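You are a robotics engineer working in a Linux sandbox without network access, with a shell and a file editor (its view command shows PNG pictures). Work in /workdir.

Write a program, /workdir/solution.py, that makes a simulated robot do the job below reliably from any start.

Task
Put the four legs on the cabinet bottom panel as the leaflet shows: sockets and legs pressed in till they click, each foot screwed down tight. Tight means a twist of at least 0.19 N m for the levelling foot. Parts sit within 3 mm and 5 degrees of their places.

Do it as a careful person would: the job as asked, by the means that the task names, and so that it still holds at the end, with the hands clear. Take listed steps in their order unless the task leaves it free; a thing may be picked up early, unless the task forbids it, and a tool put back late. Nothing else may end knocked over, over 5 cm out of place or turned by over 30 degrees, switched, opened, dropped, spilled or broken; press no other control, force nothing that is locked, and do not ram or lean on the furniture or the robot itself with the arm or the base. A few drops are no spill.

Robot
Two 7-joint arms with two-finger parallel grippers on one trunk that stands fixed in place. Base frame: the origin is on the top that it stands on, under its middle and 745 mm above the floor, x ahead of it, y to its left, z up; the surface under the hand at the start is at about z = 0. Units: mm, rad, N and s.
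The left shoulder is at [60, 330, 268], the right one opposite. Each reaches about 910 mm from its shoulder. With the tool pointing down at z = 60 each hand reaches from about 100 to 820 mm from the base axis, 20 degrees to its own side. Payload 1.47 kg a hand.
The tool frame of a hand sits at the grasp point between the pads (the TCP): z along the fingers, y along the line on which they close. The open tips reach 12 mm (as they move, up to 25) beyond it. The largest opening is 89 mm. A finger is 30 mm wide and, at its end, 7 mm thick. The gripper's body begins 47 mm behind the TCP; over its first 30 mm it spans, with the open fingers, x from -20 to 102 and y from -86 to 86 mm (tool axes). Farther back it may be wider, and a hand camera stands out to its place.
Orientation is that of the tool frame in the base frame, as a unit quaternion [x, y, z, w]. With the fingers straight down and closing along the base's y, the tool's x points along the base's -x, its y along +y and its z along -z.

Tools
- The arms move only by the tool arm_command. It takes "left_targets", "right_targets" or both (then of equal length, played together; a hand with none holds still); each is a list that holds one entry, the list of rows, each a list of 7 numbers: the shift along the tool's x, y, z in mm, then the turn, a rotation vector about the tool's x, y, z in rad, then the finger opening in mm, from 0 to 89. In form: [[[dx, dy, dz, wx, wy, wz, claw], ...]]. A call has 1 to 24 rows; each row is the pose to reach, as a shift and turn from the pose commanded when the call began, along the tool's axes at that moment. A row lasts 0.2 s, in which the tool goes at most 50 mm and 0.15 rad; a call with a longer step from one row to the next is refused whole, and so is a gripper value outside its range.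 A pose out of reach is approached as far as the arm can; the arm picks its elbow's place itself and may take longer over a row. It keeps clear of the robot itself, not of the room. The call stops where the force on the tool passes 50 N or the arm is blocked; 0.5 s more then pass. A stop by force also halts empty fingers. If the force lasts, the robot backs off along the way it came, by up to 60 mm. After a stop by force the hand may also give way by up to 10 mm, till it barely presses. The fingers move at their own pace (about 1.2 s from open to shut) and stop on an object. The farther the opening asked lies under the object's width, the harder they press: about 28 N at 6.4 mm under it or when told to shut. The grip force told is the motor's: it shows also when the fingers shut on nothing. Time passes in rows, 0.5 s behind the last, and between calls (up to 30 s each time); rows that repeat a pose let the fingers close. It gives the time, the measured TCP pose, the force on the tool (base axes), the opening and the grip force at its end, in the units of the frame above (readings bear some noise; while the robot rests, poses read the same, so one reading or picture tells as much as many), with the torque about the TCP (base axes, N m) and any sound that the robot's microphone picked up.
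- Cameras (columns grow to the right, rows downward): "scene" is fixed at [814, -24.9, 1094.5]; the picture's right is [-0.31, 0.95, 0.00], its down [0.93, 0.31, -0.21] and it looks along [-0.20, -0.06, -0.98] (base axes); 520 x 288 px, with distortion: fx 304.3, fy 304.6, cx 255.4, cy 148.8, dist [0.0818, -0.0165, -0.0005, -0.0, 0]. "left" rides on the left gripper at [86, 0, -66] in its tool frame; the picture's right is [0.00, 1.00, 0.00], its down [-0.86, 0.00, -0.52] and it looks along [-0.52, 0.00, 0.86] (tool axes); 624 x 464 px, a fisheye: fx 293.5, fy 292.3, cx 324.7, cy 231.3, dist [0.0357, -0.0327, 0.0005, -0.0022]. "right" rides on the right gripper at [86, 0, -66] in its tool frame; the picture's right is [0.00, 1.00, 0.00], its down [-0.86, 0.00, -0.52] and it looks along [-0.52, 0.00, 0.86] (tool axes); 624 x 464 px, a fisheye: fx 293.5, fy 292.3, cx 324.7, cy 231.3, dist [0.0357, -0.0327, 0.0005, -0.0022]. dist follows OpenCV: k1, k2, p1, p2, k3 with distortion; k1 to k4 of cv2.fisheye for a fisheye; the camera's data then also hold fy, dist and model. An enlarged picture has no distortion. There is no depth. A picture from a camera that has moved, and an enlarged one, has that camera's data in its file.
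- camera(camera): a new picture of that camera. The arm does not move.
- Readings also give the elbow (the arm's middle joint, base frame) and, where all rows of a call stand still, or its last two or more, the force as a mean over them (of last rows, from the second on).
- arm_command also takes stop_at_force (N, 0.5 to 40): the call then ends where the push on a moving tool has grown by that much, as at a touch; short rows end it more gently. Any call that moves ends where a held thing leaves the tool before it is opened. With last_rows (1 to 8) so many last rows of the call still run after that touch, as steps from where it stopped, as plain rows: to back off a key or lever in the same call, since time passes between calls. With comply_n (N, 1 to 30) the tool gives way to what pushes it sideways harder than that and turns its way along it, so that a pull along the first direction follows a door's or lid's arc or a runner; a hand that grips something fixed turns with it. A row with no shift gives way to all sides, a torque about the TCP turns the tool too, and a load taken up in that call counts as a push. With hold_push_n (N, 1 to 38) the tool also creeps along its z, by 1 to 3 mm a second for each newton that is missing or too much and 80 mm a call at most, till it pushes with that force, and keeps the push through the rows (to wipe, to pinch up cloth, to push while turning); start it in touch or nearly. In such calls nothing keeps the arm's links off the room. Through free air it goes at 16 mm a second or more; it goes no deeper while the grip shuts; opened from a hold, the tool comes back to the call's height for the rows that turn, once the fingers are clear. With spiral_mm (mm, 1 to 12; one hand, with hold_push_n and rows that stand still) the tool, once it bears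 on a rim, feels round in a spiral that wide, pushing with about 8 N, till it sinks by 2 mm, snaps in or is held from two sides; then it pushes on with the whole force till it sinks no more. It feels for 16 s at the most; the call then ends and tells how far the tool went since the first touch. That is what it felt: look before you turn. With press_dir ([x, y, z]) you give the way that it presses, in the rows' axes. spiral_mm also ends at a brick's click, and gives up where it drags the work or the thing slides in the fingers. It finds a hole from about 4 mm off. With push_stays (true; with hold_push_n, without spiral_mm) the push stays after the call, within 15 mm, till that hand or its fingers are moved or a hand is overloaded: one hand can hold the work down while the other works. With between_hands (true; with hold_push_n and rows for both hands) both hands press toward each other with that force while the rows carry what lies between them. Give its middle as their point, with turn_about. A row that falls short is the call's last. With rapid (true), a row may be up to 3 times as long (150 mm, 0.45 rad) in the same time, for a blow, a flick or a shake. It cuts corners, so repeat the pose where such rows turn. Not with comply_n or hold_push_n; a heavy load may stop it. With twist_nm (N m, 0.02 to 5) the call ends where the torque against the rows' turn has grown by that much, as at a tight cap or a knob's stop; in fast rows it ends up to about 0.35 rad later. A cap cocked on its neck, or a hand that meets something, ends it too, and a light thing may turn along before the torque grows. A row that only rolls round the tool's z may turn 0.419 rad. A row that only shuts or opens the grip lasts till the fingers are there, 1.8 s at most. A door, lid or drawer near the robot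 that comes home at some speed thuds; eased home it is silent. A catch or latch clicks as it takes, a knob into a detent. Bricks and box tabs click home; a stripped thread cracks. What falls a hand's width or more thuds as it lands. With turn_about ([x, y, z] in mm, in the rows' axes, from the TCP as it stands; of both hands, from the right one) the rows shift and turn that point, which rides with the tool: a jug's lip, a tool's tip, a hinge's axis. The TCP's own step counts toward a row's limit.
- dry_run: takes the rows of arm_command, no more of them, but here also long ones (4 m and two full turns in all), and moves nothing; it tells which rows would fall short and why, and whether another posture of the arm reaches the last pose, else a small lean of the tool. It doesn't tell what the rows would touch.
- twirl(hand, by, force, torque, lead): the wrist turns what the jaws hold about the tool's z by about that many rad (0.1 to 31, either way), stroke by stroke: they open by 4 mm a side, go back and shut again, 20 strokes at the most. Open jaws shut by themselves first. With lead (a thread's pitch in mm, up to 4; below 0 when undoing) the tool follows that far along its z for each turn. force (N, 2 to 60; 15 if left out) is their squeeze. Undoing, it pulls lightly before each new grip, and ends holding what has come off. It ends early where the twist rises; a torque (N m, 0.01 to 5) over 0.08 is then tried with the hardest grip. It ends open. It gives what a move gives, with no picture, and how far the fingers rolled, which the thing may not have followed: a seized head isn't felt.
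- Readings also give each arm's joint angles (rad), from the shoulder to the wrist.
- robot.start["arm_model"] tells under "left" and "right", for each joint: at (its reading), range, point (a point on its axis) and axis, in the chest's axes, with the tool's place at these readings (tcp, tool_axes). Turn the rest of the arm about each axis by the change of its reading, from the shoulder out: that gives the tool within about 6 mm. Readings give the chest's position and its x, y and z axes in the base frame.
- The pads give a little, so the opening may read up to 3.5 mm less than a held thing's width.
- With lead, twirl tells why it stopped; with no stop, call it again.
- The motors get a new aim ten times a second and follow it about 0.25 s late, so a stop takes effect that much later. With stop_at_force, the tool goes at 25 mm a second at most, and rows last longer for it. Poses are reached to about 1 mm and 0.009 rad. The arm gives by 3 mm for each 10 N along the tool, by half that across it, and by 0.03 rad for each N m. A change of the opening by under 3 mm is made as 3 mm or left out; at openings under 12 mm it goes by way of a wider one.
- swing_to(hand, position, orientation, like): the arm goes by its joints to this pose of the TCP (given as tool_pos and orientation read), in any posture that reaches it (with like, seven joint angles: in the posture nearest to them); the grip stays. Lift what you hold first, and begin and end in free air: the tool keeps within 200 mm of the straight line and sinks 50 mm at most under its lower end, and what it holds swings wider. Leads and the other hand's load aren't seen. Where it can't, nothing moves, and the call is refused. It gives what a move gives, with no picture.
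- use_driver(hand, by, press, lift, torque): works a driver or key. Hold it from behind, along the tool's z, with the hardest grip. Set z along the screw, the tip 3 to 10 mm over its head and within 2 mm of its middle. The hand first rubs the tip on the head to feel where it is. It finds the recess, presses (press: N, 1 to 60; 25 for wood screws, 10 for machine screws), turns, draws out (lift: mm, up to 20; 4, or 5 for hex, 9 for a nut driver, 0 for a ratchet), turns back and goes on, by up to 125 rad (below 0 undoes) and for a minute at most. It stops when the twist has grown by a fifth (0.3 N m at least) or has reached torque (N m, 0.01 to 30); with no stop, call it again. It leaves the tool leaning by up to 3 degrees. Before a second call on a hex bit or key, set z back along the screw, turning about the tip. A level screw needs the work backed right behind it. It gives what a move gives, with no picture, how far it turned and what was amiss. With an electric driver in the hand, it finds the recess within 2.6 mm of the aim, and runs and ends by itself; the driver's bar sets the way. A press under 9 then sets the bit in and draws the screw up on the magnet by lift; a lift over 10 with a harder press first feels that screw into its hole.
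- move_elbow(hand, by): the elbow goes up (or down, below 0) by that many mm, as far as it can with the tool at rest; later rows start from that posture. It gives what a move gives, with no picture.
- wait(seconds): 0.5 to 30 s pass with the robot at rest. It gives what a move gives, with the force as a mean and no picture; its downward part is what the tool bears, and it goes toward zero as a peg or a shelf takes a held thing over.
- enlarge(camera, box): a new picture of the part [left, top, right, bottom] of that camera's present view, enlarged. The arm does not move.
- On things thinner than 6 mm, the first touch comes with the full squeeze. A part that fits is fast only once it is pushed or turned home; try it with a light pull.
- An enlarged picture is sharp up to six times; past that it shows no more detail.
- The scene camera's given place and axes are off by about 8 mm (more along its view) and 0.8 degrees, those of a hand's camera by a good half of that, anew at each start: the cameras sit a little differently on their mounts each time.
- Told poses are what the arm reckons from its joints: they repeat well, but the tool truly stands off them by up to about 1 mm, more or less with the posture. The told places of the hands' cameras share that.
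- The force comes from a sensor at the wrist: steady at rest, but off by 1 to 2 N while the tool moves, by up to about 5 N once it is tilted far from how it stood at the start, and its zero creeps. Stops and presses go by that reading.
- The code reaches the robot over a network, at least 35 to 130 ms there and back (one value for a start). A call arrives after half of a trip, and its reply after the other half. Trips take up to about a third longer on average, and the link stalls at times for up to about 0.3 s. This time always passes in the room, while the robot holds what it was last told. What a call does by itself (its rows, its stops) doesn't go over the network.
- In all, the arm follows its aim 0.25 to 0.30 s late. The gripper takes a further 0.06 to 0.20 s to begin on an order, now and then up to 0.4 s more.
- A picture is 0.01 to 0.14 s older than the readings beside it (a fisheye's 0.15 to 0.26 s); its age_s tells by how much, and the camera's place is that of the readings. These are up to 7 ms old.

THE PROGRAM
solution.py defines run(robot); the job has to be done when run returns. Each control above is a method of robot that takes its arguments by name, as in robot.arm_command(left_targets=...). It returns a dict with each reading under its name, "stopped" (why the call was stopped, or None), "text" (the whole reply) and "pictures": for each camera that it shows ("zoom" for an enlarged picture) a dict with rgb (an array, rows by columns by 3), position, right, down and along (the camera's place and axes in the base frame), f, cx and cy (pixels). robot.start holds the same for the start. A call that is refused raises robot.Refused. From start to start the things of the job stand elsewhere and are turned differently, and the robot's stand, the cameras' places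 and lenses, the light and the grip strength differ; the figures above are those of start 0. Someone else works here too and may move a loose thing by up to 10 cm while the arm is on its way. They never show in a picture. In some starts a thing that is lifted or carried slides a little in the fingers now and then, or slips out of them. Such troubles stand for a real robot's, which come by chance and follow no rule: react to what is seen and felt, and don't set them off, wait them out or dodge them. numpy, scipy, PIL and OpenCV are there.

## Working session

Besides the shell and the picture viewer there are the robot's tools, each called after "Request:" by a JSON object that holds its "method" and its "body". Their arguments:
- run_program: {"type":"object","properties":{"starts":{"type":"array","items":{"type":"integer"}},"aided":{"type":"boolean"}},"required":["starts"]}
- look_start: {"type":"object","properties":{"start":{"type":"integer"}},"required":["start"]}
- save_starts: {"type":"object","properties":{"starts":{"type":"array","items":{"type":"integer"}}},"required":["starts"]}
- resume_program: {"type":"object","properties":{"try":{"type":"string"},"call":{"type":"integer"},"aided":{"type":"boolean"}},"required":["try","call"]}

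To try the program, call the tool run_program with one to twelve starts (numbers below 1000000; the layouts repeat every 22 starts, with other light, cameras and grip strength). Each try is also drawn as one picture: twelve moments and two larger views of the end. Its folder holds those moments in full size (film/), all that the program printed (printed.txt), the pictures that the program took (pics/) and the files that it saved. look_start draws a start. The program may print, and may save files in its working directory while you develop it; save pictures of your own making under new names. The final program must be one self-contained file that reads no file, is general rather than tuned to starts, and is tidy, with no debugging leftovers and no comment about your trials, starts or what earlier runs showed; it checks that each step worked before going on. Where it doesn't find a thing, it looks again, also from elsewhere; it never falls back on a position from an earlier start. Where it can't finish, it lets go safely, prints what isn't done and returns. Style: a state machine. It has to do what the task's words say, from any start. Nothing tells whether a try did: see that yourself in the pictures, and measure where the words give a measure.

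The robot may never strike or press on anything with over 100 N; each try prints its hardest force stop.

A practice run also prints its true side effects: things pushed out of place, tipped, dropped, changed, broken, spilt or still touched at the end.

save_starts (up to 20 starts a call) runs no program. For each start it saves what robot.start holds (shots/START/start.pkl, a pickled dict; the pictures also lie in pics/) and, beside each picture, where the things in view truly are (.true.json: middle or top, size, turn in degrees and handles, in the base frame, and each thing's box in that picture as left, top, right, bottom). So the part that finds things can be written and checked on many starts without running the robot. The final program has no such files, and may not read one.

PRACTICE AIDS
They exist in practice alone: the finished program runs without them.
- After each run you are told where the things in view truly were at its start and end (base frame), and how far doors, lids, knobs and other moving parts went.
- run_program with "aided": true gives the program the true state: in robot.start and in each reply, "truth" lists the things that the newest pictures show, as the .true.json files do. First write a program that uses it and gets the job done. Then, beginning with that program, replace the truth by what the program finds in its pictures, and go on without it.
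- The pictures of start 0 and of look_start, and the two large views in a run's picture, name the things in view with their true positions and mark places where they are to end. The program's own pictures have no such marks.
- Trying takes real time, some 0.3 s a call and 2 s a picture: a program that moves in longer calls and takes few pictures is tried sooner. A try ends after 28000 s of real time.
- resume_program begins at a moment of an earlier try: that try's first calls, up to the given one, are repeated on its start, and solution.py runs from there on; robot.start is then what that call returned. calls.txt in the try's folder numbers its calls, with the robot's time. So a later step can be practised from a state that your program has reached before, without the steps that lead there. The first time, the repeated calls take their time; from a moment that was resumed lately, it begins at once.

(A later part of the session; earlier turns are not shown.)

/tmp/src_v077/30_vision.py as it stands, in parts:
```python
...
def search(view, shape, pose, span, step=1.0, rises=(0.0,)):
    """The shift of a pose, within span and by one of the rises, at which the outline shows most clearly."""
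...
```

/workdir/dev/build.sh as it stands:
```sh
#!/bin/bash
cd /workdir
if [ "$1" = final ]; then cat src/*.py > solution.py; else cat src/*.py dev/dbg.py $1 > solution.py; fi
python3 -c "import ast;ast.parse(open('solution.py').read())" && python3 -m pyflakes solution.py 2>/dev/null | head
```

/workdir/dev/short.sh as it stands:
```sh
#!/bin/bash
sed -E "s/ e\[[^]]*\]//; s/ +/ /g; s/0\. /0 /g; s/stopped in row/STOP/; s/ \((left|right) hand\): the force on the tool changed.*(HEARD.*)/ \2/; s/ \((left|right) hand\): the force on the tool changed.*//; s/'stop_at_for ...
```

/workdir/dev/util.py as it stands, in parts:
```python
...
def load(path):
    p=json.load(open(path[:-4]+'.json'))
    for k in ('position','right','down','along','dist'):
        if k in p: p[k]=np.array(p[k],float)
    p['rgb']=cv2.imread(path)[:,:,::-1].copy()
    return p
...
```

```bash
cd /workdir; ls runs/*/log.txt | tail -40 | tr '\n' ' '; echo; awk '/^TIGHTEN/{p=1} /^VERIFY/{p=0} p' runs/058_start100/log.txt | dev/short.sh 170 | head -80
```

```text
runs/059_start102/log.txt runs/059_start43/log.txt runs/059_start50/log.txt runs/059_start52/log.txt runs/060_start100/log.txt runs/060_start102/log.txt runs/060_start43/log.txt runs/060_start50/log.txt runs/060_start52/log.txt runs/060_start55/log.txt runs/062_start207/log.txt runs/062_start210/log.txt runs/063_start102/log.txt runs/063_start202/log.txt runs/063_start206/log.txt runs/063_start210/log.txt runs/064_start102/log.txt runs/064_start202/log.txt runs/064_start206/log.txt runs/064_start50/log.txt runs/065_start207/log.txt runs/065_start30/log.txt runs/065_start41/log.txt runs/065_start56/log.txt runs/066_start41/log.txt runs/067_start41/log.txt runs/068_start41/log.txt runs/069_start41/log.txt runs/070_start41/log.txt runs/071_start41/log.txt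 runs/072_start41/log.txt runs/073_start30/log.txt runs/074_start207/log.txt runs/075_start30/log.txt runs/076_start24/log.txt runs/076_start33/log.txt runs/076_start45/log.txt runs/076_start48/log.txt runs/076_start52/log.txt runs/076_start61/log.txt 
TIGHTEN the far left foot
 #300 409.0 l n5 [ 0 0 0 0 0 -1.62 68. ] -> [563.4, 94.7, 180.3] tilt[2 0] F[0.7, -0.2, 0.0] T[0.03, 0.09, 0.01] g68.3 j7 0.48 
 #301 411.2 l n8 [-0.06 -0 31.05 0 0 0 68. ] {saf: 3} -> [563.3, 94.5, 149.2] tilt[2 2] F[0.2, 0.1, 0.1] T[-0.03, 0.03, 0.01] g68.3 j7 0.48 
 #302 412.2 l n2 [ 0 0 0 0 0 0 68.] -> [563.3, 94.5, 149.5] tilt[2 2] F[0.2, 0.1, 0.2] T[-0.01, 0.03, 0.02] g68.3 j7 0.48 
 #303 look 61 left [('leg', [565.0, 95.0, 79.0], 90.0, 0), ('foot', [565.0, 95.0, 129.0], 114.0, 0)]
 off centre -0.47
 locate ['FOOT'] [563.92 94.98 150.71] [0 0 0.] moved [ 0.62 -0.11 0.46] share 0.84
 #304 413.7 l n4 [ 0.37 -0.38 0 0 0 0 68. ] -> [564.0, 95.6, 149.4] tilt[2 2] F[0.2, -0.2, 0.3] T[0.01, 0.03, 0.0] g68.3 j7 0.48 
 #305 look 62 left [('leg', [565.0, 95.0, 79.0], 90.0, 0), ('foot', [565.0, 95.0, 129.0], 114.0, 0)]
 off centre 0.52
 locate ['FOOT'] [563.98 95. 150.76] [0 0 0.] moved [ 0.67 -0.09 0.51] share 0.84
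 #306 415.2 l n4 [-0.01 0.42 0 0 0 0 68. ] -> [564.0, 95.6, 149.3] tilt[2 2] F[0.3, 0.0, 0.5] T[-0.01, 0.05, 0.0] g68.3 j7 0.48 
 #307 look 63 left [('leg', [565.0, 95.0, 79.0], 90.0, 0), ('foot', [565.0, 95.0, 129.0], 114.0, 0)]
 off centre 0.43
 locate ['FOOT'] [563.9 95.01 150.68] [0 0 0.] moved [ 0.59 -0.07 0.43] share 0.87
 #308 416.7 l n4 [-0.06 0.34 0 0 0 0 68. ] -> [563.4, 94.6, 148.9] tilt[2 2] F[0.5, 0.0, -0.1] T[0.0, 0.08, -0.01] g68.3 j7 0.48 
 #309 look 64 left [('leg', [565.0, 95.0, 79.0], 90.0, 0), ('foot', [565.0, 95.0, 129.0], 114.0, 0)]
 off centre -0.47
 locate ['FOOT'] [564.03 95.1 150.57] [0 0 0.] moved [0.73 0.02 0.32] share 0.85
 #310 418.2 l n4 [ 0.38 -0.38 0 0 0 0 68. ] -> [563.9, 95.4, 149.1] tilt[2 0] F[0.5, -0.2, 0.7] T[0.02, 0.07, -0.01] g68.3 j7 0.48 
 #311 look 65 left [('leg', [565.0, 95.0, 79.0], 90.0, 0), ('foot', [565.0, 95.0, 129.0], 114.0, 0)]
 off centre 0.4
 locate ['FOOT'] [563.82 95.13 150.57] [0 0 0.] moved [0.52 0.04 0.32] share 0.84
 #312 419.7 l n4 [-0.05 0.32 0 0 0 0 68. ] -> [564.1, 95.1, 149.1] tilt[2 2] F[0.5, 0.0, 0.2] T[0.0, 0.07, 0.0] g68.3 j7 0.48 
 #313 look 66 left [('leg', [565.0, 95.0, 79.0], 90.0, 0), ('foot', [565.0, 95.0, 129.0], 114.0, 0)]
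 off centre 0.11
 locate ['FOOT'] [563.86 95.13 150.52] [0 0 0.] moved [0.56 0.05 0.27] share 0.85
 #314 420.9 l n2 [ 0 0 0 0 0 0 60.] -> [564.1, 95.1, 149.0] tilt[2 2] F[0.3, -0.1, 0.2] T[0.0, 0.05, 0.0] g60.5 j7 0.48 
 #315 421.9 l n2 [ 0 0 0 0 0 0 57.] -> [564.1, 95.1, 149.0] tilt[2 2] F[0.4, 0.0, 0.1] T[-0.01, 0.06, -0.01] g57.2 j7 0.48 
 #316 423.4 l n2 [0 0 0 0 0 0 0.] -> [564.1, 95.1, 149.3] tilt[2 0] F[0.4, -0.1, 0.5] T[0.02, 0.07, 0.0] g55.6 j7 0.48 
 #317 424.1 l n1 [0 0 0 0 0 0.05 0 ] -> [564.1, 95.1, 149.3] tilt[2 0] F[0.2, -0.4, 0.4] T[0.02, 0.06, 0.13] g55.6 j7 0.44 
 #318 424.9 l n1 [0 0 0 0 0 0.05 0 ] -> [564.1, 95.2, 149.3] tilt[2 0] F[0.2, -0.5, 0.3] T[0.06, 0.05, 0.18] g55.6 j7 0.40 
 #319 425.8 l n1 [0 0 0 0 0 0.05 0 ] -> [564.1, 95.2, 149.2] tilt[2 0] F[-0.1, -0.3, 0.5] T[0.04, 0.0, 0.2] g55.6 j7 0.35 
 #320 426.6 l n1 [0 0 0 0 0 0.05 0 ] -> [564.1, 95.2, 149.2] tilt[2 0] F[0.1, -0.4, 0.4] T[0.05, 0.04, 0.25] g55.6 j7 0.30 
 #321 427.4 l n1 [0 0 0 0 0 0.05 0 ] -> [564.1, 95.3, 149.2] tilt[2 0] F[0.3, -0.1, 0.3] T[-0.01, 0.07, 0.28] g55.6 j7 0.25 
 #322 429.1 l n2 [ 0 0 0 0 0 0 75.3] -> [563.8, 94.8, 149.0] tilt[2 0] F[0.2, -0.1, 0.1] T[0.01, 0.04, 0.0] g75.3 j7 0.24 
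 #323 430.1 l n2 [ 0.07 -0.01 -33.25 0 0 0 75.3 ] -> [563.8, 94.6, 182.3] tilt[2 0] F[0.3, -0.1, -0.1] T[0.01, 0.05, -0.01] g75.3 j7 0.24 
TIGHTEN the near left foot
 #383 533.0 l n4 [ 0 0 0 0 0 -1.6 68. ] -> [403.0, 95.4, 179.7] tilt[-4 0] F[0.4, 0.5, 0.2] T[-0.07, 0.06, -0.01] g68.3 j7 0.56 
 #384 535.2 l n8 [ 0.12 0 30.45 0 0 0 68. ] {saf: 3} -> [403.6, 95.4, 149.3] tilt[-4 0] F[-0.1, 0.3, 0.3] T[-0.05, -0.02, -0.01] g68.3 j7 0.57 
 #385 536.2 l n2 [ 0 0 0 0 0 0 68.] -> [403.6, 95.4, 149.4] tilt[-4 0] F[-0.1, 0.4, 0.0] T[-0.06, -0.02, -0.01] g68.3 j7 0.57 
 #386 look 73 left [('leg', [405.0, 95.0, 79.0], 90.0, 0), ('foot', [405.0, 95.0, 129.0], 111.0, 0)]
 off centre 0.47
 locate ['FOOT'] [403.87 94.98 150.54] [0 0 0.] moved [ 0.62 -0.05 0.29] share 0.83
 #387 537.7 l n4 [ 0.16 0.38 0 0 0 0 68. ] -> [403.7, 95.6, 149.3] tilt[-4 0] F[0.0, 0.2, 0.2] T[-0.04, 0.0, -0.01] g68.3 j7 0.57 
 #388 look 74 left [('leg', [405.0, 95.0, 79.0], 90.0, 0), ('foot', [405.0, 95.0, 129.0], 111.0, 0)]
 off centre 0.6
 locate ['FOOT'] [404.02 95.05 150.62] [0 0 0.] moved [0.76 0.02 0.37] share 0.83
 #389 539.2 l n4 [ 0.19 0.48 0 0 0 0 68. ] -> [403.4, 94.7, 149.1] tilt[-4 0] F[0.1, 0.0, 0.3] T[0.0, 0.01, -0.01] g68.3 j7 0.57 
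 #390 look 75 left [('leg', [405.0, 95.0, 79.0], 90.0, 0), ('foot', [405.0, 95.0, 129.0], 111.0, 0)]
 off centre -0.44
 locate ['FOOT'] [404.11 95.04 150.78] [0 0 0.] moved [0.86 0.02 0.53] share 0.86
 #391 540.6 l n4 [ 0.42 -0.35 0 0 0 0 68. ] -> [404.0, 95.7, 149.1] tilt[-4 0] F[0.2, 0.0, 0.0] T[0.0, 0.03, -0.01] g68.3 j7 0.57 
 #392 look 76 left [('leg', [405.0, 95.0, 79.0], 90.0, 0), ('foot', [405.0, 95.0, 129.0], 111.0, 0)]
 off centre 0.69
 locate ['FOOT'] [403.76 94.88 150.67] [0 0 0.] moved [ 0.51 -0.14 0.42] share 0.85
 #393 542.1 l n4 [-0.15 0.55 0 0 0 0 68. ] -> [404.3, 94.1, 149.0] tilt[-4 0] F[0.3, 0.0, 0.2] T[0.0, 0.04, 0.0] g68.3 j7 0.57 
 #394 look 77 left [('leg', [405.0, 95.0, 79.0], 90.0, 0), ('foot', [405.0, 95.0, 129.0], 111.0, 0)]
 off centre -0.83
 locate ['FOOT'] [404.01 95.03 150.66] [0 0 0.] moved [0.76 0.01 0.41] share 0.86
 #395 543.6 l n4 [-0.18 -0.66 0 0 0 0 68. ] -> [403.8, 95.7, 148.9] tilt[-4 0] F[0.0, 0.1, -0.3] T[-0.01, 0.01, -0.01] g68.3 j7 0.57 
 #396 look 78 left [('leg', [405.0, 95.0, 79.0], 90.0, 0), ('foot', [405.0, 95.0, 129.0], 111.0, 0)]
 off centre 0.72
 locate ['FOOT'] [403.71 94.73 150.52] [0 0 0.] moved [ 0.46 -0.29 0.27] share 0.86
 #397 545.1 l n4 [-0.06 0.57 0 0 0 0 68. ] -> [403.6, 94.6, 149.0] tilt[-4 0] F[0.5, 0.1, 0.0] T[-0.01, 0.08, -0.01] g68.3 j7 0.57 
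 #398 look 79 left [('leg', [405.0, 95.0, 79.0], 90.0, 0), ('foot', [405.0, 95.0, 129.0], 111.0, 0)]
 off centre -0.36
 locate ['FOOT'] [403.9 95.05 150.77] [0 0 0.] moved [0.65 0.03 0.52] share 0.87
 #399 546.6 l n4 [ 0.18 -0.29 0 0 0 0 68. ] -> [403.5, 94.7, 149.8] tilt[-4 0] F[0.5, -0.2, -0.2] T[0.03, 0.08, -0.01] g68.3 j7 0.57 
 #400 look 80 left [('leg', [405.0, 95.0, 79.0], 90.0, 0), ('foot', [405.0, 95.0, 129.0], 111.0, 0)]
 off centre -0.37
 locate ['FOOT'] [403.99 95.15 150.55] [0 0 0.] moved [0.74 0.12 0.3 ] share 0.86
 #401 548.1 l n4 [ 0.29 -0.3 0 0 0 0 68. ] -> [404.1, 95.2, 149.5] tilt[-4 0] F[0.3, 0.7, 0.1] T[-0.11, 0.04, 0.0] g68.3 j7 0.57 
 #402 look 81 left [('leg', [405.0, 95.0, 79.0], 90.0, 0), ('foot', [405.0, 95.0, 129.0], 111.0, 0)]
 off centre 0.24
 locate ['FOOT'] [403.94 95.06 150.65] [0 0 0.] moved [0.69 0.04 0.4 ] share 0.84
 #403 549.6 l n4 [-0.1 0.19 0 0 0 0 68. ] -> [404.0, 95.5, 149.4] tilt[-4 0] F[0.1, 0.2, 0.2] T[-0.04, 0.01, -0.01] g68.3 j7 0.57 
 #404 look 82 left [('leg', [405.0, 95.0, 79.0], 90.0, 0), ('foot', [405.0, 95.0, 129.0], 111.0, 0)]
 off centre 0.5
 locate ['FOOT'] [404.09 95.12 150.66] [0 0 0.] moved [0.84 0.1 0.41] share 0.86
```

```bash
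cd /workdir; cat > /tmp/tw.py <<'EOF'
import re,glob,sys
import numpy as np
rows=[]
for f in sorted(glob.glob('runs/0[4-7]*/log.txt')):
    if int(f[5:8])<50: continue
    L=open(f).read().split('\n')
    i=0
    while i<len(L):
        if L[i].startswith('TIGHTEN'):
            j=i+1; y0=None; tw=[]; j7=[]; pop=False; slack=None; F=[]
            while j<len(L) and L[j].startswith(' '):
                m=re.search(r"\('cabinet leg', \[[^]]*\], ([-\d.]+), \d+\), \('levelling foot', \[[^]]*\], ([-\d.]+)",L[j])
                if m: y0=float(m[2])-float(m[1])
                m=re.search(r"n(\d+) \[([^]]*)\].*F\[([^]]*)\] T\[([^]]*)\] g([\d.]+) j7 ([-\d.]+)",L[j])
                if m:
                    r=np.array(m[2].split(),float); T=np.array(m[4].split(','),float)
                    if r[6]==0: tw.append(T[2]); j7.append(float(m[6])); F.append(np.array(m[3].split(','),float))
                    elif not tw: slack=T[2]
                if 'pop' in L[j]: pop=True
                j+=1
            y1=None
            for k in range(j,min(j+12,len(L))):
                m=re.search(r"\('cabinet leg', \[[^]]*\], ([-\d.]+), \d+\), \('levelling foot', \[[^]]*\], ([-\d.]+)",L[k])
                if m: y1=float(m[2])-float(m[1]); break
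            if tw and y0 is not None and y1 is not None:
                rows.append((y1,f[5:-8],L[i][8:],y0,np.degrees(abs(j7[-1]-j7[0])),pop,slack,tw,F[-1]))
            i=j
        else: i+=1
print(len(rows))
for r in sorted(rows,key=lambda r:-r[0])[:22]+sorted(rows,key=lambda r:-r[0])[-12:]:
    print('end %.0f'%r[0],r[1],r[2],'start %.0f rolled %.0f'%(r[3],r[4]),'POP' if r[5] else '',r[6],[float(t) for t in r[7]],r[8])
print(np.unique([r[0] for r in rows],return_counts=True))
EOF
python /tmp/tw.py
```

```text
183
end 216 065_start41 the near right foot start 261 rolled 44  0.01 [0.01, 0.05, 0.05, 0.05, 0.04, 0.05, 0.05, 0.05, 0.05, 0.05, 0.04, 0.05, 0.06, 0.11, 0.15, 0.19, 0.22] [-0.2  0.  -0.6]
end 212 065_start41 the near right foot start 216 rolled 5  0.01 [0.02, 0.26, 0.29] [ 0.1 -0.2 -0.7]
end 53 056_start23 the far left foot start 53 rolled 0 POP 0.0 [0.0] [0.2 0.7 0.7]
end 49 056_start22 the far right foot start 63 rolled 14  0.03 [0.03, 0.15, 0.19, 0.22, 0.25, 0.29] [-0.2  0.4  0.2]
end 42 060_start102 the near right foot start 62 rolled 17 POP 0.0 [0.0, 0.05, 0.02, 0.05, 0.03, 0.04, 0.03, 0.01] [1.  1.1 0.2]
end 34 050_start50 the near right foot start 53 rolled 19 POP -0.01 [-0.01, 0.02, 0.01, 0.01, 0.01, 0.02, 0.02, -0.02] [0.1 1.1 0. ]
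end 32 060_start100 the near right foot start -247 rolled 40  0.0 [0.0, 0.04, 0.03, 0.01, 0.04, 0.03, 0.02, 0.03, 0.02, 0.03, 0.01, 0.03, 0.03, 0.02, 0.03, 0.04, 0.02] [ 0.2  0.1 -0.6]
end 32 060_start102 the far right foot start 44 rolled 12 POP 0.0 [0.0, 0.04, 0.04, 0.03, 0.04, 0.02] [1.2 1.8 0.3]
end 28 060_start102 the near right foot start 42 rolled 11 POP 0.0 [0.0, 0.04, 0.03, 0.04, 0.04, 0.0] [0.6 0.5 0.3]
end 27 050_start47 the near left foot start 27 rolled 3 POP 0.0 [0.0, 0.0] [ 0.  -0.8 -0.6]
end 26 056_start23 the near left foot start 27 rolled 2 POP 0.0 [-0.01, -0.01] [-0.3  0.7  0.9]
end 25 060_start100 the far right foot start 25 rolled 0 POP 0.0 [0.0] [-0.3  0.6 -0.6]
end 25 060_start43 the far right foot start 86 rolled 40  0.0 [-0.01, 0.03, 0.04, 0.03, 0.03, 0.04, 0.03, 0.03, 0.02, 0.04, 0.03, 0.02, 0.04, 0.04, 0.04, 0.04, 0.04] [ 1.7 -2.1  0.5]
end 23 064_start202 the near left foot start 36 rolled 14  -0.01 [-0.01, 0.14, 0.16, 0.22, 0.24, 0.29] [-0.9  0.  -0.4]
end 21 056_start23 the far right foot start 22 rolled 0 POP 0.01 [0.0] [ 0.3 -0.2  0.4]
end 21 059_start102 the near right foot start 21 rolled 0 POP 0.0 [-0.01] [0.2 0.1 0.3]
end 21 059_start52 the far left foot start 51 rolled 29  0.01 [0.01, 0.03, 0.05, 0.04, 0.05, 0.07, 0.1, 0.12, 0.18, 0.21, 0.26, 0.28] [0.3 0.2 0. ]
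end 21 060_start50 the far left foot start 27 rolled 8 POP 0.01 [0.0, 0.09, 0.13, 0.02] [-0.1  0.   0.3]
end 21 060_start50 the near right foot start 42 rolled 21 POP -0.02 [-0.02, 0.01, 0.01, 0.02, 0.01, 0.02, 0.05, 0.1, -0.02] [-0.4  0.9 -0.1]
end 21 064_start50 the far right foot start 21 rolled 0 POP -0.01 [-0.01] [0.2 1.2 0.6]
end 21 065_start41 the far left foot start 24 rolled 6 POP 0.0 [0.01, 0.12, 0.01] [ 0.3 -0.8  0.2]
end 20 058_start105 the far left foot start 34 rolled 13  0.01 [0.01, 0.14, 0.17, 0.2, 0.25, 0.28] [-0.6 -0.9  0.3]
end 7 059_start43 the far left foot start 15 rolled 7  0.01 [0.0, 0.24, 0.25, 0.31] [-0.4  0.  -0.3]
end 7 060_start52 the far left foot start 24 rolled 15  0.02 [0.01, 0.11, 0.16, 0.19, 0.24, 0.26, 0.31] [ 0.2 -0.1  0.3]
end 6 058_start102 the far right foot start 17 rolled 11  0.0 [0.0, 0.18, 0.22, 0.25, 0.29] [0.1 0.3 0.4]
end 6 064_start202 the far left foot start 20 rolled 16 POP -0.01 [-0.01, 0.09, 0.13, 0.16, 0.21, 0.24, -0.01] [-0.4  0.  -0.1]
end 4 060_start52 the far right foot start 15 rolled 9  -0.01 [-0.01, 0.15, 0.18, 0.2, 0.27] [-0.5 -0.2  1.1]
end 4 064_start202 the far left foot start 6 rolled 2  -0.01 [0.0, 0.27] [-0.7 -0.3  0.3]
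end 3 050_start48 the near left foot start 17 rolled 14  0.01 [0.01, 0.16, 0.21, 0.25, 0.25, 0.29] [-0.3 -0.1 -0.4]
end 3 064_start202 the near right foot start 19 rolled 16  0.01 [0.01, 0.08, 0.13, 0.15, 0.2, 0.24, 0.27] [ 0.4 -0.3 -0.2]
end 2 058_start104 the near right foot start 10 rolled 8  -0.01 [-0.01, 0.21, 0.24, 0.27] [ 0.3 -0.6  0.5]
end -41 054_start22 the far right foot start -33 rolled 7  0.02 [0.02, 0.23, 0.25, 0.3] [-0.3  0.5 -0.3]
end -48 054_start22 the near left foot start -37 rolled 11  0.01 [0.02, 0.14, 0.19, 0.24, 0.27] [-0.1 -0.6 -0.2]
end -227 056_start22 the near left foot start -217 rolled 10  0.02 [0.02, 0.21, 0.23, 0.25, 0.3] [-0.4 -0.5  0. ]
(array([-227.,  -48.,  -41.,    2.,    3.,    4.,    6.,    7.,    8.,
          9.,   10.,   11.,   12.,   13.,   14.,   15.,   16.,   17.,
         18.,   19.,   20.,   21.,   23.,   25.,   26.,   27.,   28.,
         32.,   34.,   42.,   49.,   53.,  212.,  216.]), array([ 1,  1,  1,  1,  2,  2,  2,  6, 10, 24, 36, 35, 15,  4,  1,  5,  2,
        3,  5,  3,  3,  7,  1,  2,  1,  1,  1,  2,  1,  1,  1,  1,  1,  1]))
```

```bash
cd /workdir; ls runs/077_start305/pics | sed -n '1,6p'; cat runs/077_start305/pics/$(ls runs/077_start305/pics | grep json | sed -n 60p); cat > /tmp/seq.py <<'EOF'
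import json,glob,sys,re
import numpy as np
for d in sys.argv[1:]:
    calls=[l.split() for l in open(d+'/calls.txt')]
    cams=[(int(c[0]),float(c[1])) for c in calls if c[3]=='camera']
    js=sorted(f for f in glob.glob(d+'/pics/*.json') if not f.split('/')[-1].startswith('000'))
    out=[]
    for (n,t),f in zip(cams,js):
        j=json.load(open(f)); p=np.array(j['position']); R=np.array([j['right'],j['down'],j['along']])
        A=np.array([[0.0, 1.0, 0.0], [-0.8562, 0.0, -0.5167], [-0.5167, 0.0, 0.8562]])
        T=R.T@A
        tcp=p-T@[86,0,-66]
        out.append((n,t,tcp))
    # groups of looks with the fingers beside a screwed-down knob
    groups=[]; prev=-99
    for n,t,tcp in out:
        if 146<tcp[2]<152 and t>300:
            if n-prev>2: groups.append([n,n,tcp.round()[:2].tolist()])
            groups[-1][1]=n; prev=n
    print(d[-3:],len(cams),len(js),[(g[0],g[1],g[2]) for g in groups])
EOF
python /tmp/seq.py runs/077_*
```

```text
000_left.json
000_left.png
000_right.json
000_right.png
000_scene.json
000_scene.png
{"position": [551.9, 189.3, 189.1], "right": [0.0267, -0.9996, 0.0018], "down": [-0.8549, -0.0219, 0.5183], "along": [-0.5181, -0.0154, -0.8552], "f": 293.5, "cx": 324.7, "cy": 231.3, "fy": 292.3, "dist": [0.0357, -0.0327, 0.0005, -0.0022], "model": "fisheye", "age_s": 0.226}300 102 102 [(237, 237, [565.0, -294.0]), (240, 240, [563.0, -295.0]), (263, 263, [404.0, -295.0]), (331, 331, [565.0, 45.0]), (400, 418, [406.0, 44.0]), (490, 492, [563.0, -296.0]), (575, 585, [404.0, -296.0])]
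301 94 94 [(242, 242, [404.0, -245.0]), (312, 312, [564.0, 94.0]), (383, 401, [404.0, 95.0]), (472, 474, [564.0, -246.0]), (547, 547, [404.0, -245.0])]
302 95 95 [(247, 247, [406.0, -245.0]), (319, 337, [566.0, 94.0]), (411, 411, [407.0, 94.0]), (486, 486, [565.0, -245.0]), (561, 565, [406.0, -246.0])]
303 89 89 [(242, 242, [404.0, -245.0]), (312, 312, [565.0, 95.0]), (386, 386, [404.0, 95.0]), (464, 472, [564.0, -246.0]), (548, 550, [405.0, -246.0])]
304 86 86 [(247, 247, [405.0, -145.0]), (311, 313, [564.0, 196.0]), (384, 384, [405.0, 195.0]), (456, 456, [564.0, -145.0]), (531, 533, [404.0, -146.0])]
305 89 89 [(306, 308, [565.0, 44.0]), (380, 380, [405.0, 44.0]), (453, 455, [565.0, -297.0]), (530, 536, [405.0, -296.0])]
306 94 94 [(244, 244, [405.0, -146.0]), (310, 312, [564.0, 196.0]), (389, 389, [404.0, 195.0]), (456, 468, [564.0, -145.0]), (543, 547, [404.0, -146.0])]
307 96 96 [(241, 241, [404.0, -245.0]), (312, 314, [565.0, 95.0]), (381, 385, [405.0, 96.0]), (456, 474, [564.0, -245.0]), (542, 542, [404.0, -245.0])]
308 102 102 [(246, 246, [406.0, -246.0]), (307, 313, [565.0, 95.0]), (385, 403, [405.0, 94.0]), (472, 474, [565.0, -247.0]), (557, 559, [405.0, -246.0])]
309 97 97 [(241, 241, [403.0, -347.0]), (311, 315, [564.0, -5.0]), (386, 398, [405.0, -5.0]), (412, 416, [404.0, -6.0]), (485, 485, [563.0, -346.0]), (563, 565, [404.0, -345.0])]
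310 89 89 [(303, 307, [565.0, 95.0]), (378, 380, [405.0, 95.0]), (446, 448, [565.0, -246.0]), (526, 528, [404.0, -245.0])]
```

```bash
cd /workdir; cp solution.py /tmp/final_v077.py; sed -n 330,398p runs/077_start305/calls.txt | awk '{printf "%s:%s%s ", $1, $2, ($4=="camera"?"C":"")}'; cat > solution.py <<'EOF'
def run(robot):
    print({k: v for k, v in robot.start.items() if k in ("heard", "stopped", "left_tool_pos", "left_wrist_torque", "left_finger_gap")})
    r = robot.camera(camera="left")
    print([(t["name"], t.get("centre"), t.get("yaw")) for t in r["truth"] if "leg" in t["name"] or "foot" in t["name"]])
EOF
```

```text
330:436.5 331:437.6 332:439.0 333:441.3 334:441.4C 335:442.5 336:442.5C 337:443.6 338:446.6 339:446.6C 340:448.3 341:449.0 342:450.6 343:451.6 344:455.4 345:458.7 346:459.7 347:462.7 348:464.0 349:466.2 350:469.5 351:470.5 352:473.6 353:474.6 354:476.4 355:479.8 356:480.7 357:483.7 358:484.7 359:486.7 360:490.1 361:491.1 362:494.0 363:495.4 364:497.5 365:500.8 366:501.8 367:504.9 368:505.8 369:508.0 370:511.3 371:512.3 372:515.3 373:516.2 374:518.3 375:519.4 376:520.3 377:521.5 378:523.7 379:524.7 380:524.7C 381:526.1 382:527.1 383:528.5 384:529.3 385:530.0 386:530.8 387:531.6 388:532.4 389:533.1 390:534.5 391:535.5 392:536.4 393:537.2 394:538.2 395:538.2C 396:539.3 397:541.2 398:542.6 
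```

Request:
{"method": "resume_program", "body": {"try": "077_start305", "call": 380, "aided": true}}

```text
start 305: the program ran to its end; ended at 525 s after 1 calls; force stops 0; side effects: none; picture: runs/078_start305/film.png
truly, at the start (base frame, mm): leg socket middle [578.0, -537.0, 31.0], turned 88.0 degrees; cabinet leg middle [388.0, -530.0, 59.0], turned 88.0 degrees; levelling foot middle [483.0, -534.0, 27.0], turned 88.0 degrees; leg socket middle [581.0, -445.0, 31.0], turned 88.0 degrees; cabinet leg middle [392.0, -438.0, 59.0], turned 88.0 degrees; levelling foot middle [486.0, -442.0, 27.0], turned 88.0 degrees; leg socket middle [560.0, 189.0, 31.0], turned 91.0 degrees; cabinet leg middle [370.0, 185.0, 59.0], turned 91.0 degrees; levelling foot middle [465.0, 187.0, 27.0], turned 91.0 degrees; leg socket middle [558.0, 281.0, 31.0], turned 91.0 degrees; cabinet leg middle [368.0, 277.0, 59.0], turned 91.0 degrees; levelling foot middle [463.0, 279.0, 27.0], turned 91.0 degrees; cabinet bottom panel middle [485.0, -125.0, 9.0], turned 90.0 degrees; cabinet base leaflet middle [191.0, -52.0, 133.0], turned 87.0 degrees; leg holder middle [464.0, 233.0, 11.0], turned 91.0 degrees; leg holder middle [485.0, -488.0, 11.0], turned 88.0 degrees
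truly, at the end (base frame, mm): leg socket middle [405.0, -295.0, 27.0], turned 90.0 degrees; cabinet leg middle [405.0, -295.0, 79.0], turned 90.0 degrees; levelling foot middle [483.0, -534.0, 27.0], turned 88.0 degrees; leg socket middle [565.0, -295.0, 27.0], turned 90.0 degrees; cabinet leg middle [565.0, -295.0, 79.0], turned 90.0 degrees; levelling foot middle [486.0, -442.0, 27.0], turned 88.0 degrees; leg socket middle [565.0, 44.0, 27.0], turned 90.0 degrees; cabinet leg middle [565.0, 45.0, 79.0], turned 90.0 degrees; levelling foot middle [565.0, 45.0, 129.0], turned 101.0 degrees; leg socket middle [405.0, 45.0, 27.0], turned 90.0 degrees; cabinet leg middle [405.0, 45.0, 79.0], turned 74.0 degrees; levelling foot middle [405.0, 45.0, 129.0], turned 99.0 degrees; cabinet bottom panel middle [485.0, -125.0, 9.0], turned 90.0 degrees; cabinet base leaflet middle [191.0, -52.0, 133.0], turned 87.0 degrees; leg holder middle [464.0, 233.0, 11.0], turned 91.0 degrees; leg holder middle [485.0, -488.0, 11.0], turned 88.0 degrees
truly, parts that move: vice handle turns from 0 (shut) to 4900 (open) degrees: 0 at the start, 0 to 0 on the way, 0 at the end
{'stopped': None, 'left_tool_pos': [404.4, 43.9, 150.1], 'left_wrist_torque': [0.0, 0.14, -0.02], 'left_finger_gap': 68.4}
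[('leg socket', [405.0, -295.0, 27.0], 90.0), ('cabinet leg', [405.0, -295.0, 79.0], 90.0), ('levelling foot', [483.0, -534.0, 27.0], 88.0), ('leg socket', [565.0, -295.0, 27.0], 90.0), ('cabinet leg', [565.0, -295.0, 79.0], 90.0), ('levelling foot', [486.0, -442.0, 27.0], 88.0), ('leg socket', [565.0, 44.0, 27.0], 90.0), ('cabinet leg', [565.0, 45.0, 79.0], 90.0), ('levelling foot', [565.0, 45.0, 129.0], 101.0), ('leg socket', [405.0, 45.0, 27.0], 90.0), ('cabinet leg', [405.0, 45.0, 79.0], 74.0), ('levelling foot', [405.0, 45.0, 129.0], 99.0), ('leg holder', [464.0, 233.0, 11.0], 91.0), ('leg holder', [485.0, -488.0, 11.0], 88.0)]
```

Request:
{"method": "resume_program", "body": {"try": "077_start305", "call": 215, "aided": true}}

```text
start 305: the program ran to its end; ended at 269 s after 1 calls; force stops 0; side effects: lg leg is still touched; picture: runs/079_start305/film.png
truly, at the start (base frame, mm): leg socket middle [578.0, -537.0, 31.0], turned 88.0 degrees; cabinet leg middle [388.0, -530.0, 59.0], turned 88.0 degrees; levelling foot middle [483.0, -534.0, 27.0], turned 88.0 degrees; leg socket middle [581.0, -445.0, 31.0], turned 88.0 degrees; cabinet leg middle [392.0, -438.0, 59.0], turned 88.0 degrees; levelling foot middle [486.0, -442.0, 27.0], turned 88.0 degrees; leg socket middle [560.0, 189.0, 31.0], turned 91.0 degrees; cabinet leg middle [370.0, 185.0, 59.0], turned 91.0 degrees; levelling foot middle [465.0, 187.0, 27.0], turned 91.0 degrees; leg socket middle [558.0, 281.0, 31.0], turned 91.0 degrees; cabinet leg middle [368.0, 277.0, 59.0], turned 91.0 degrees; levelling foot middle [463.0, 279.0, 27.0], turned 91.0 degrees; cabinet bottom panel middle [485.0, -125.0, 9.0], turned 90.0 degrees; cabinet base leaflet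 middle [191.0, -52.0, 133.0], turned 87.0 degrees; leg holder middle [464.0, 233.0, 11.0], turned 91.0 degrees; leg holder middle [485.0, -488.0, 11.0], turned 88.0 degrees
truly, at the end (base frame, mm): leg socket middle [404.0, -295.0, 27.0], turned 90.0 degrees; cabinet leg middle [388.0, -530.0, 59.0], turned 88.0 degrees; levelling foot middle [483.0, -534.0, 27.0], turned 88.0 degrees; leg socket middle [564.0, -295.0, 27.0], turned 90.0 degrees; cabinet leg middle [565.0, -295.0, 80.0], turned 90.0 degrees; levelling foot middle [486.0, -442.0, 27.0], turned 88.0 degrees; leg socket middle [565.0, 44.0, 27.0], turned 90.0 degrees; cabinet leg middle [565.0, 45.0, 79.0], turned 90.0 degrees; levelling foot middle [465.0, 187.0, 27.0], turned 91.0 degrees; leg socket middle [405.0, 45.0, 27.0], turned 90.0 degrees; cabinet leg middle [405.0, 45.0, 79.0], turned 90.0 degrees; levelling foot middle [463.0, 279.0, 27.0], turned 91.0 degrees; cabinet bottom panel middle [485.0, -125.0, 9.0], turned 90.0 degrees; leg holder middle [485.0, -488.0, 11.0], turned 88.0 degrees; leg holder middle [464.0, 233.0, 11.0], turned 91.0 degrees; cabinet base leaflet middle [191.0, -52.0, 133.0], turned 87.0 degrees
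{'stopped': "stopped in row 15 (right hand): the force on the tool changed by as much as was asked; the commanded pose now lies on the row's line, as far along as the tool got", 'left_tool_pos': [485.0, 224.1, 299.2], 'left_wrist_torque': [-0.02, 0.06, 0.0], 'left_finger_gap': 54.8}
[('leg socket', [404.0, -295.0, 27.0], 90.0), ('cabinet leg', [388.0, -530.0, 59.0], 88.0), ('levelling foot', [483.0, -534.0, 27.0], 88.0), ('leg socket', [564.0, -295.0, 27.0], 90.0), ('cabinet leg', [565.0, -295.0, 80.0], 90.0), ('levelling foot', [486.0, -442.0, 27.0], 88.0), ('leg socket', [565.0, 44.0, 27.0], 90.0), ('cabinet leg', [565.0, 45.0, 79.0], 90.0), ('levelling foot', [465.0, 187.0, 27.0], 91.0), ('leg socket', [405.0, 45.0, 27.0], 90.0), ('cabinet leg', [405.0, 45.0, 79.0], 90.0), ('levelling foot', [463.0, 279.0, 27.0], 91.0), ('leg holder', [485.0, -488.0, 11.0], 88.0), ('leg holder', [464.0, 233.0, 11.0], 91.0)]
```

```bash
cd /workdir; dev/build.sh final; cmp solution.py /tmp/final_v077.py && echo same; dev/build.sh; wc -l solution.py
```

```text
same
1482 solution.py
```

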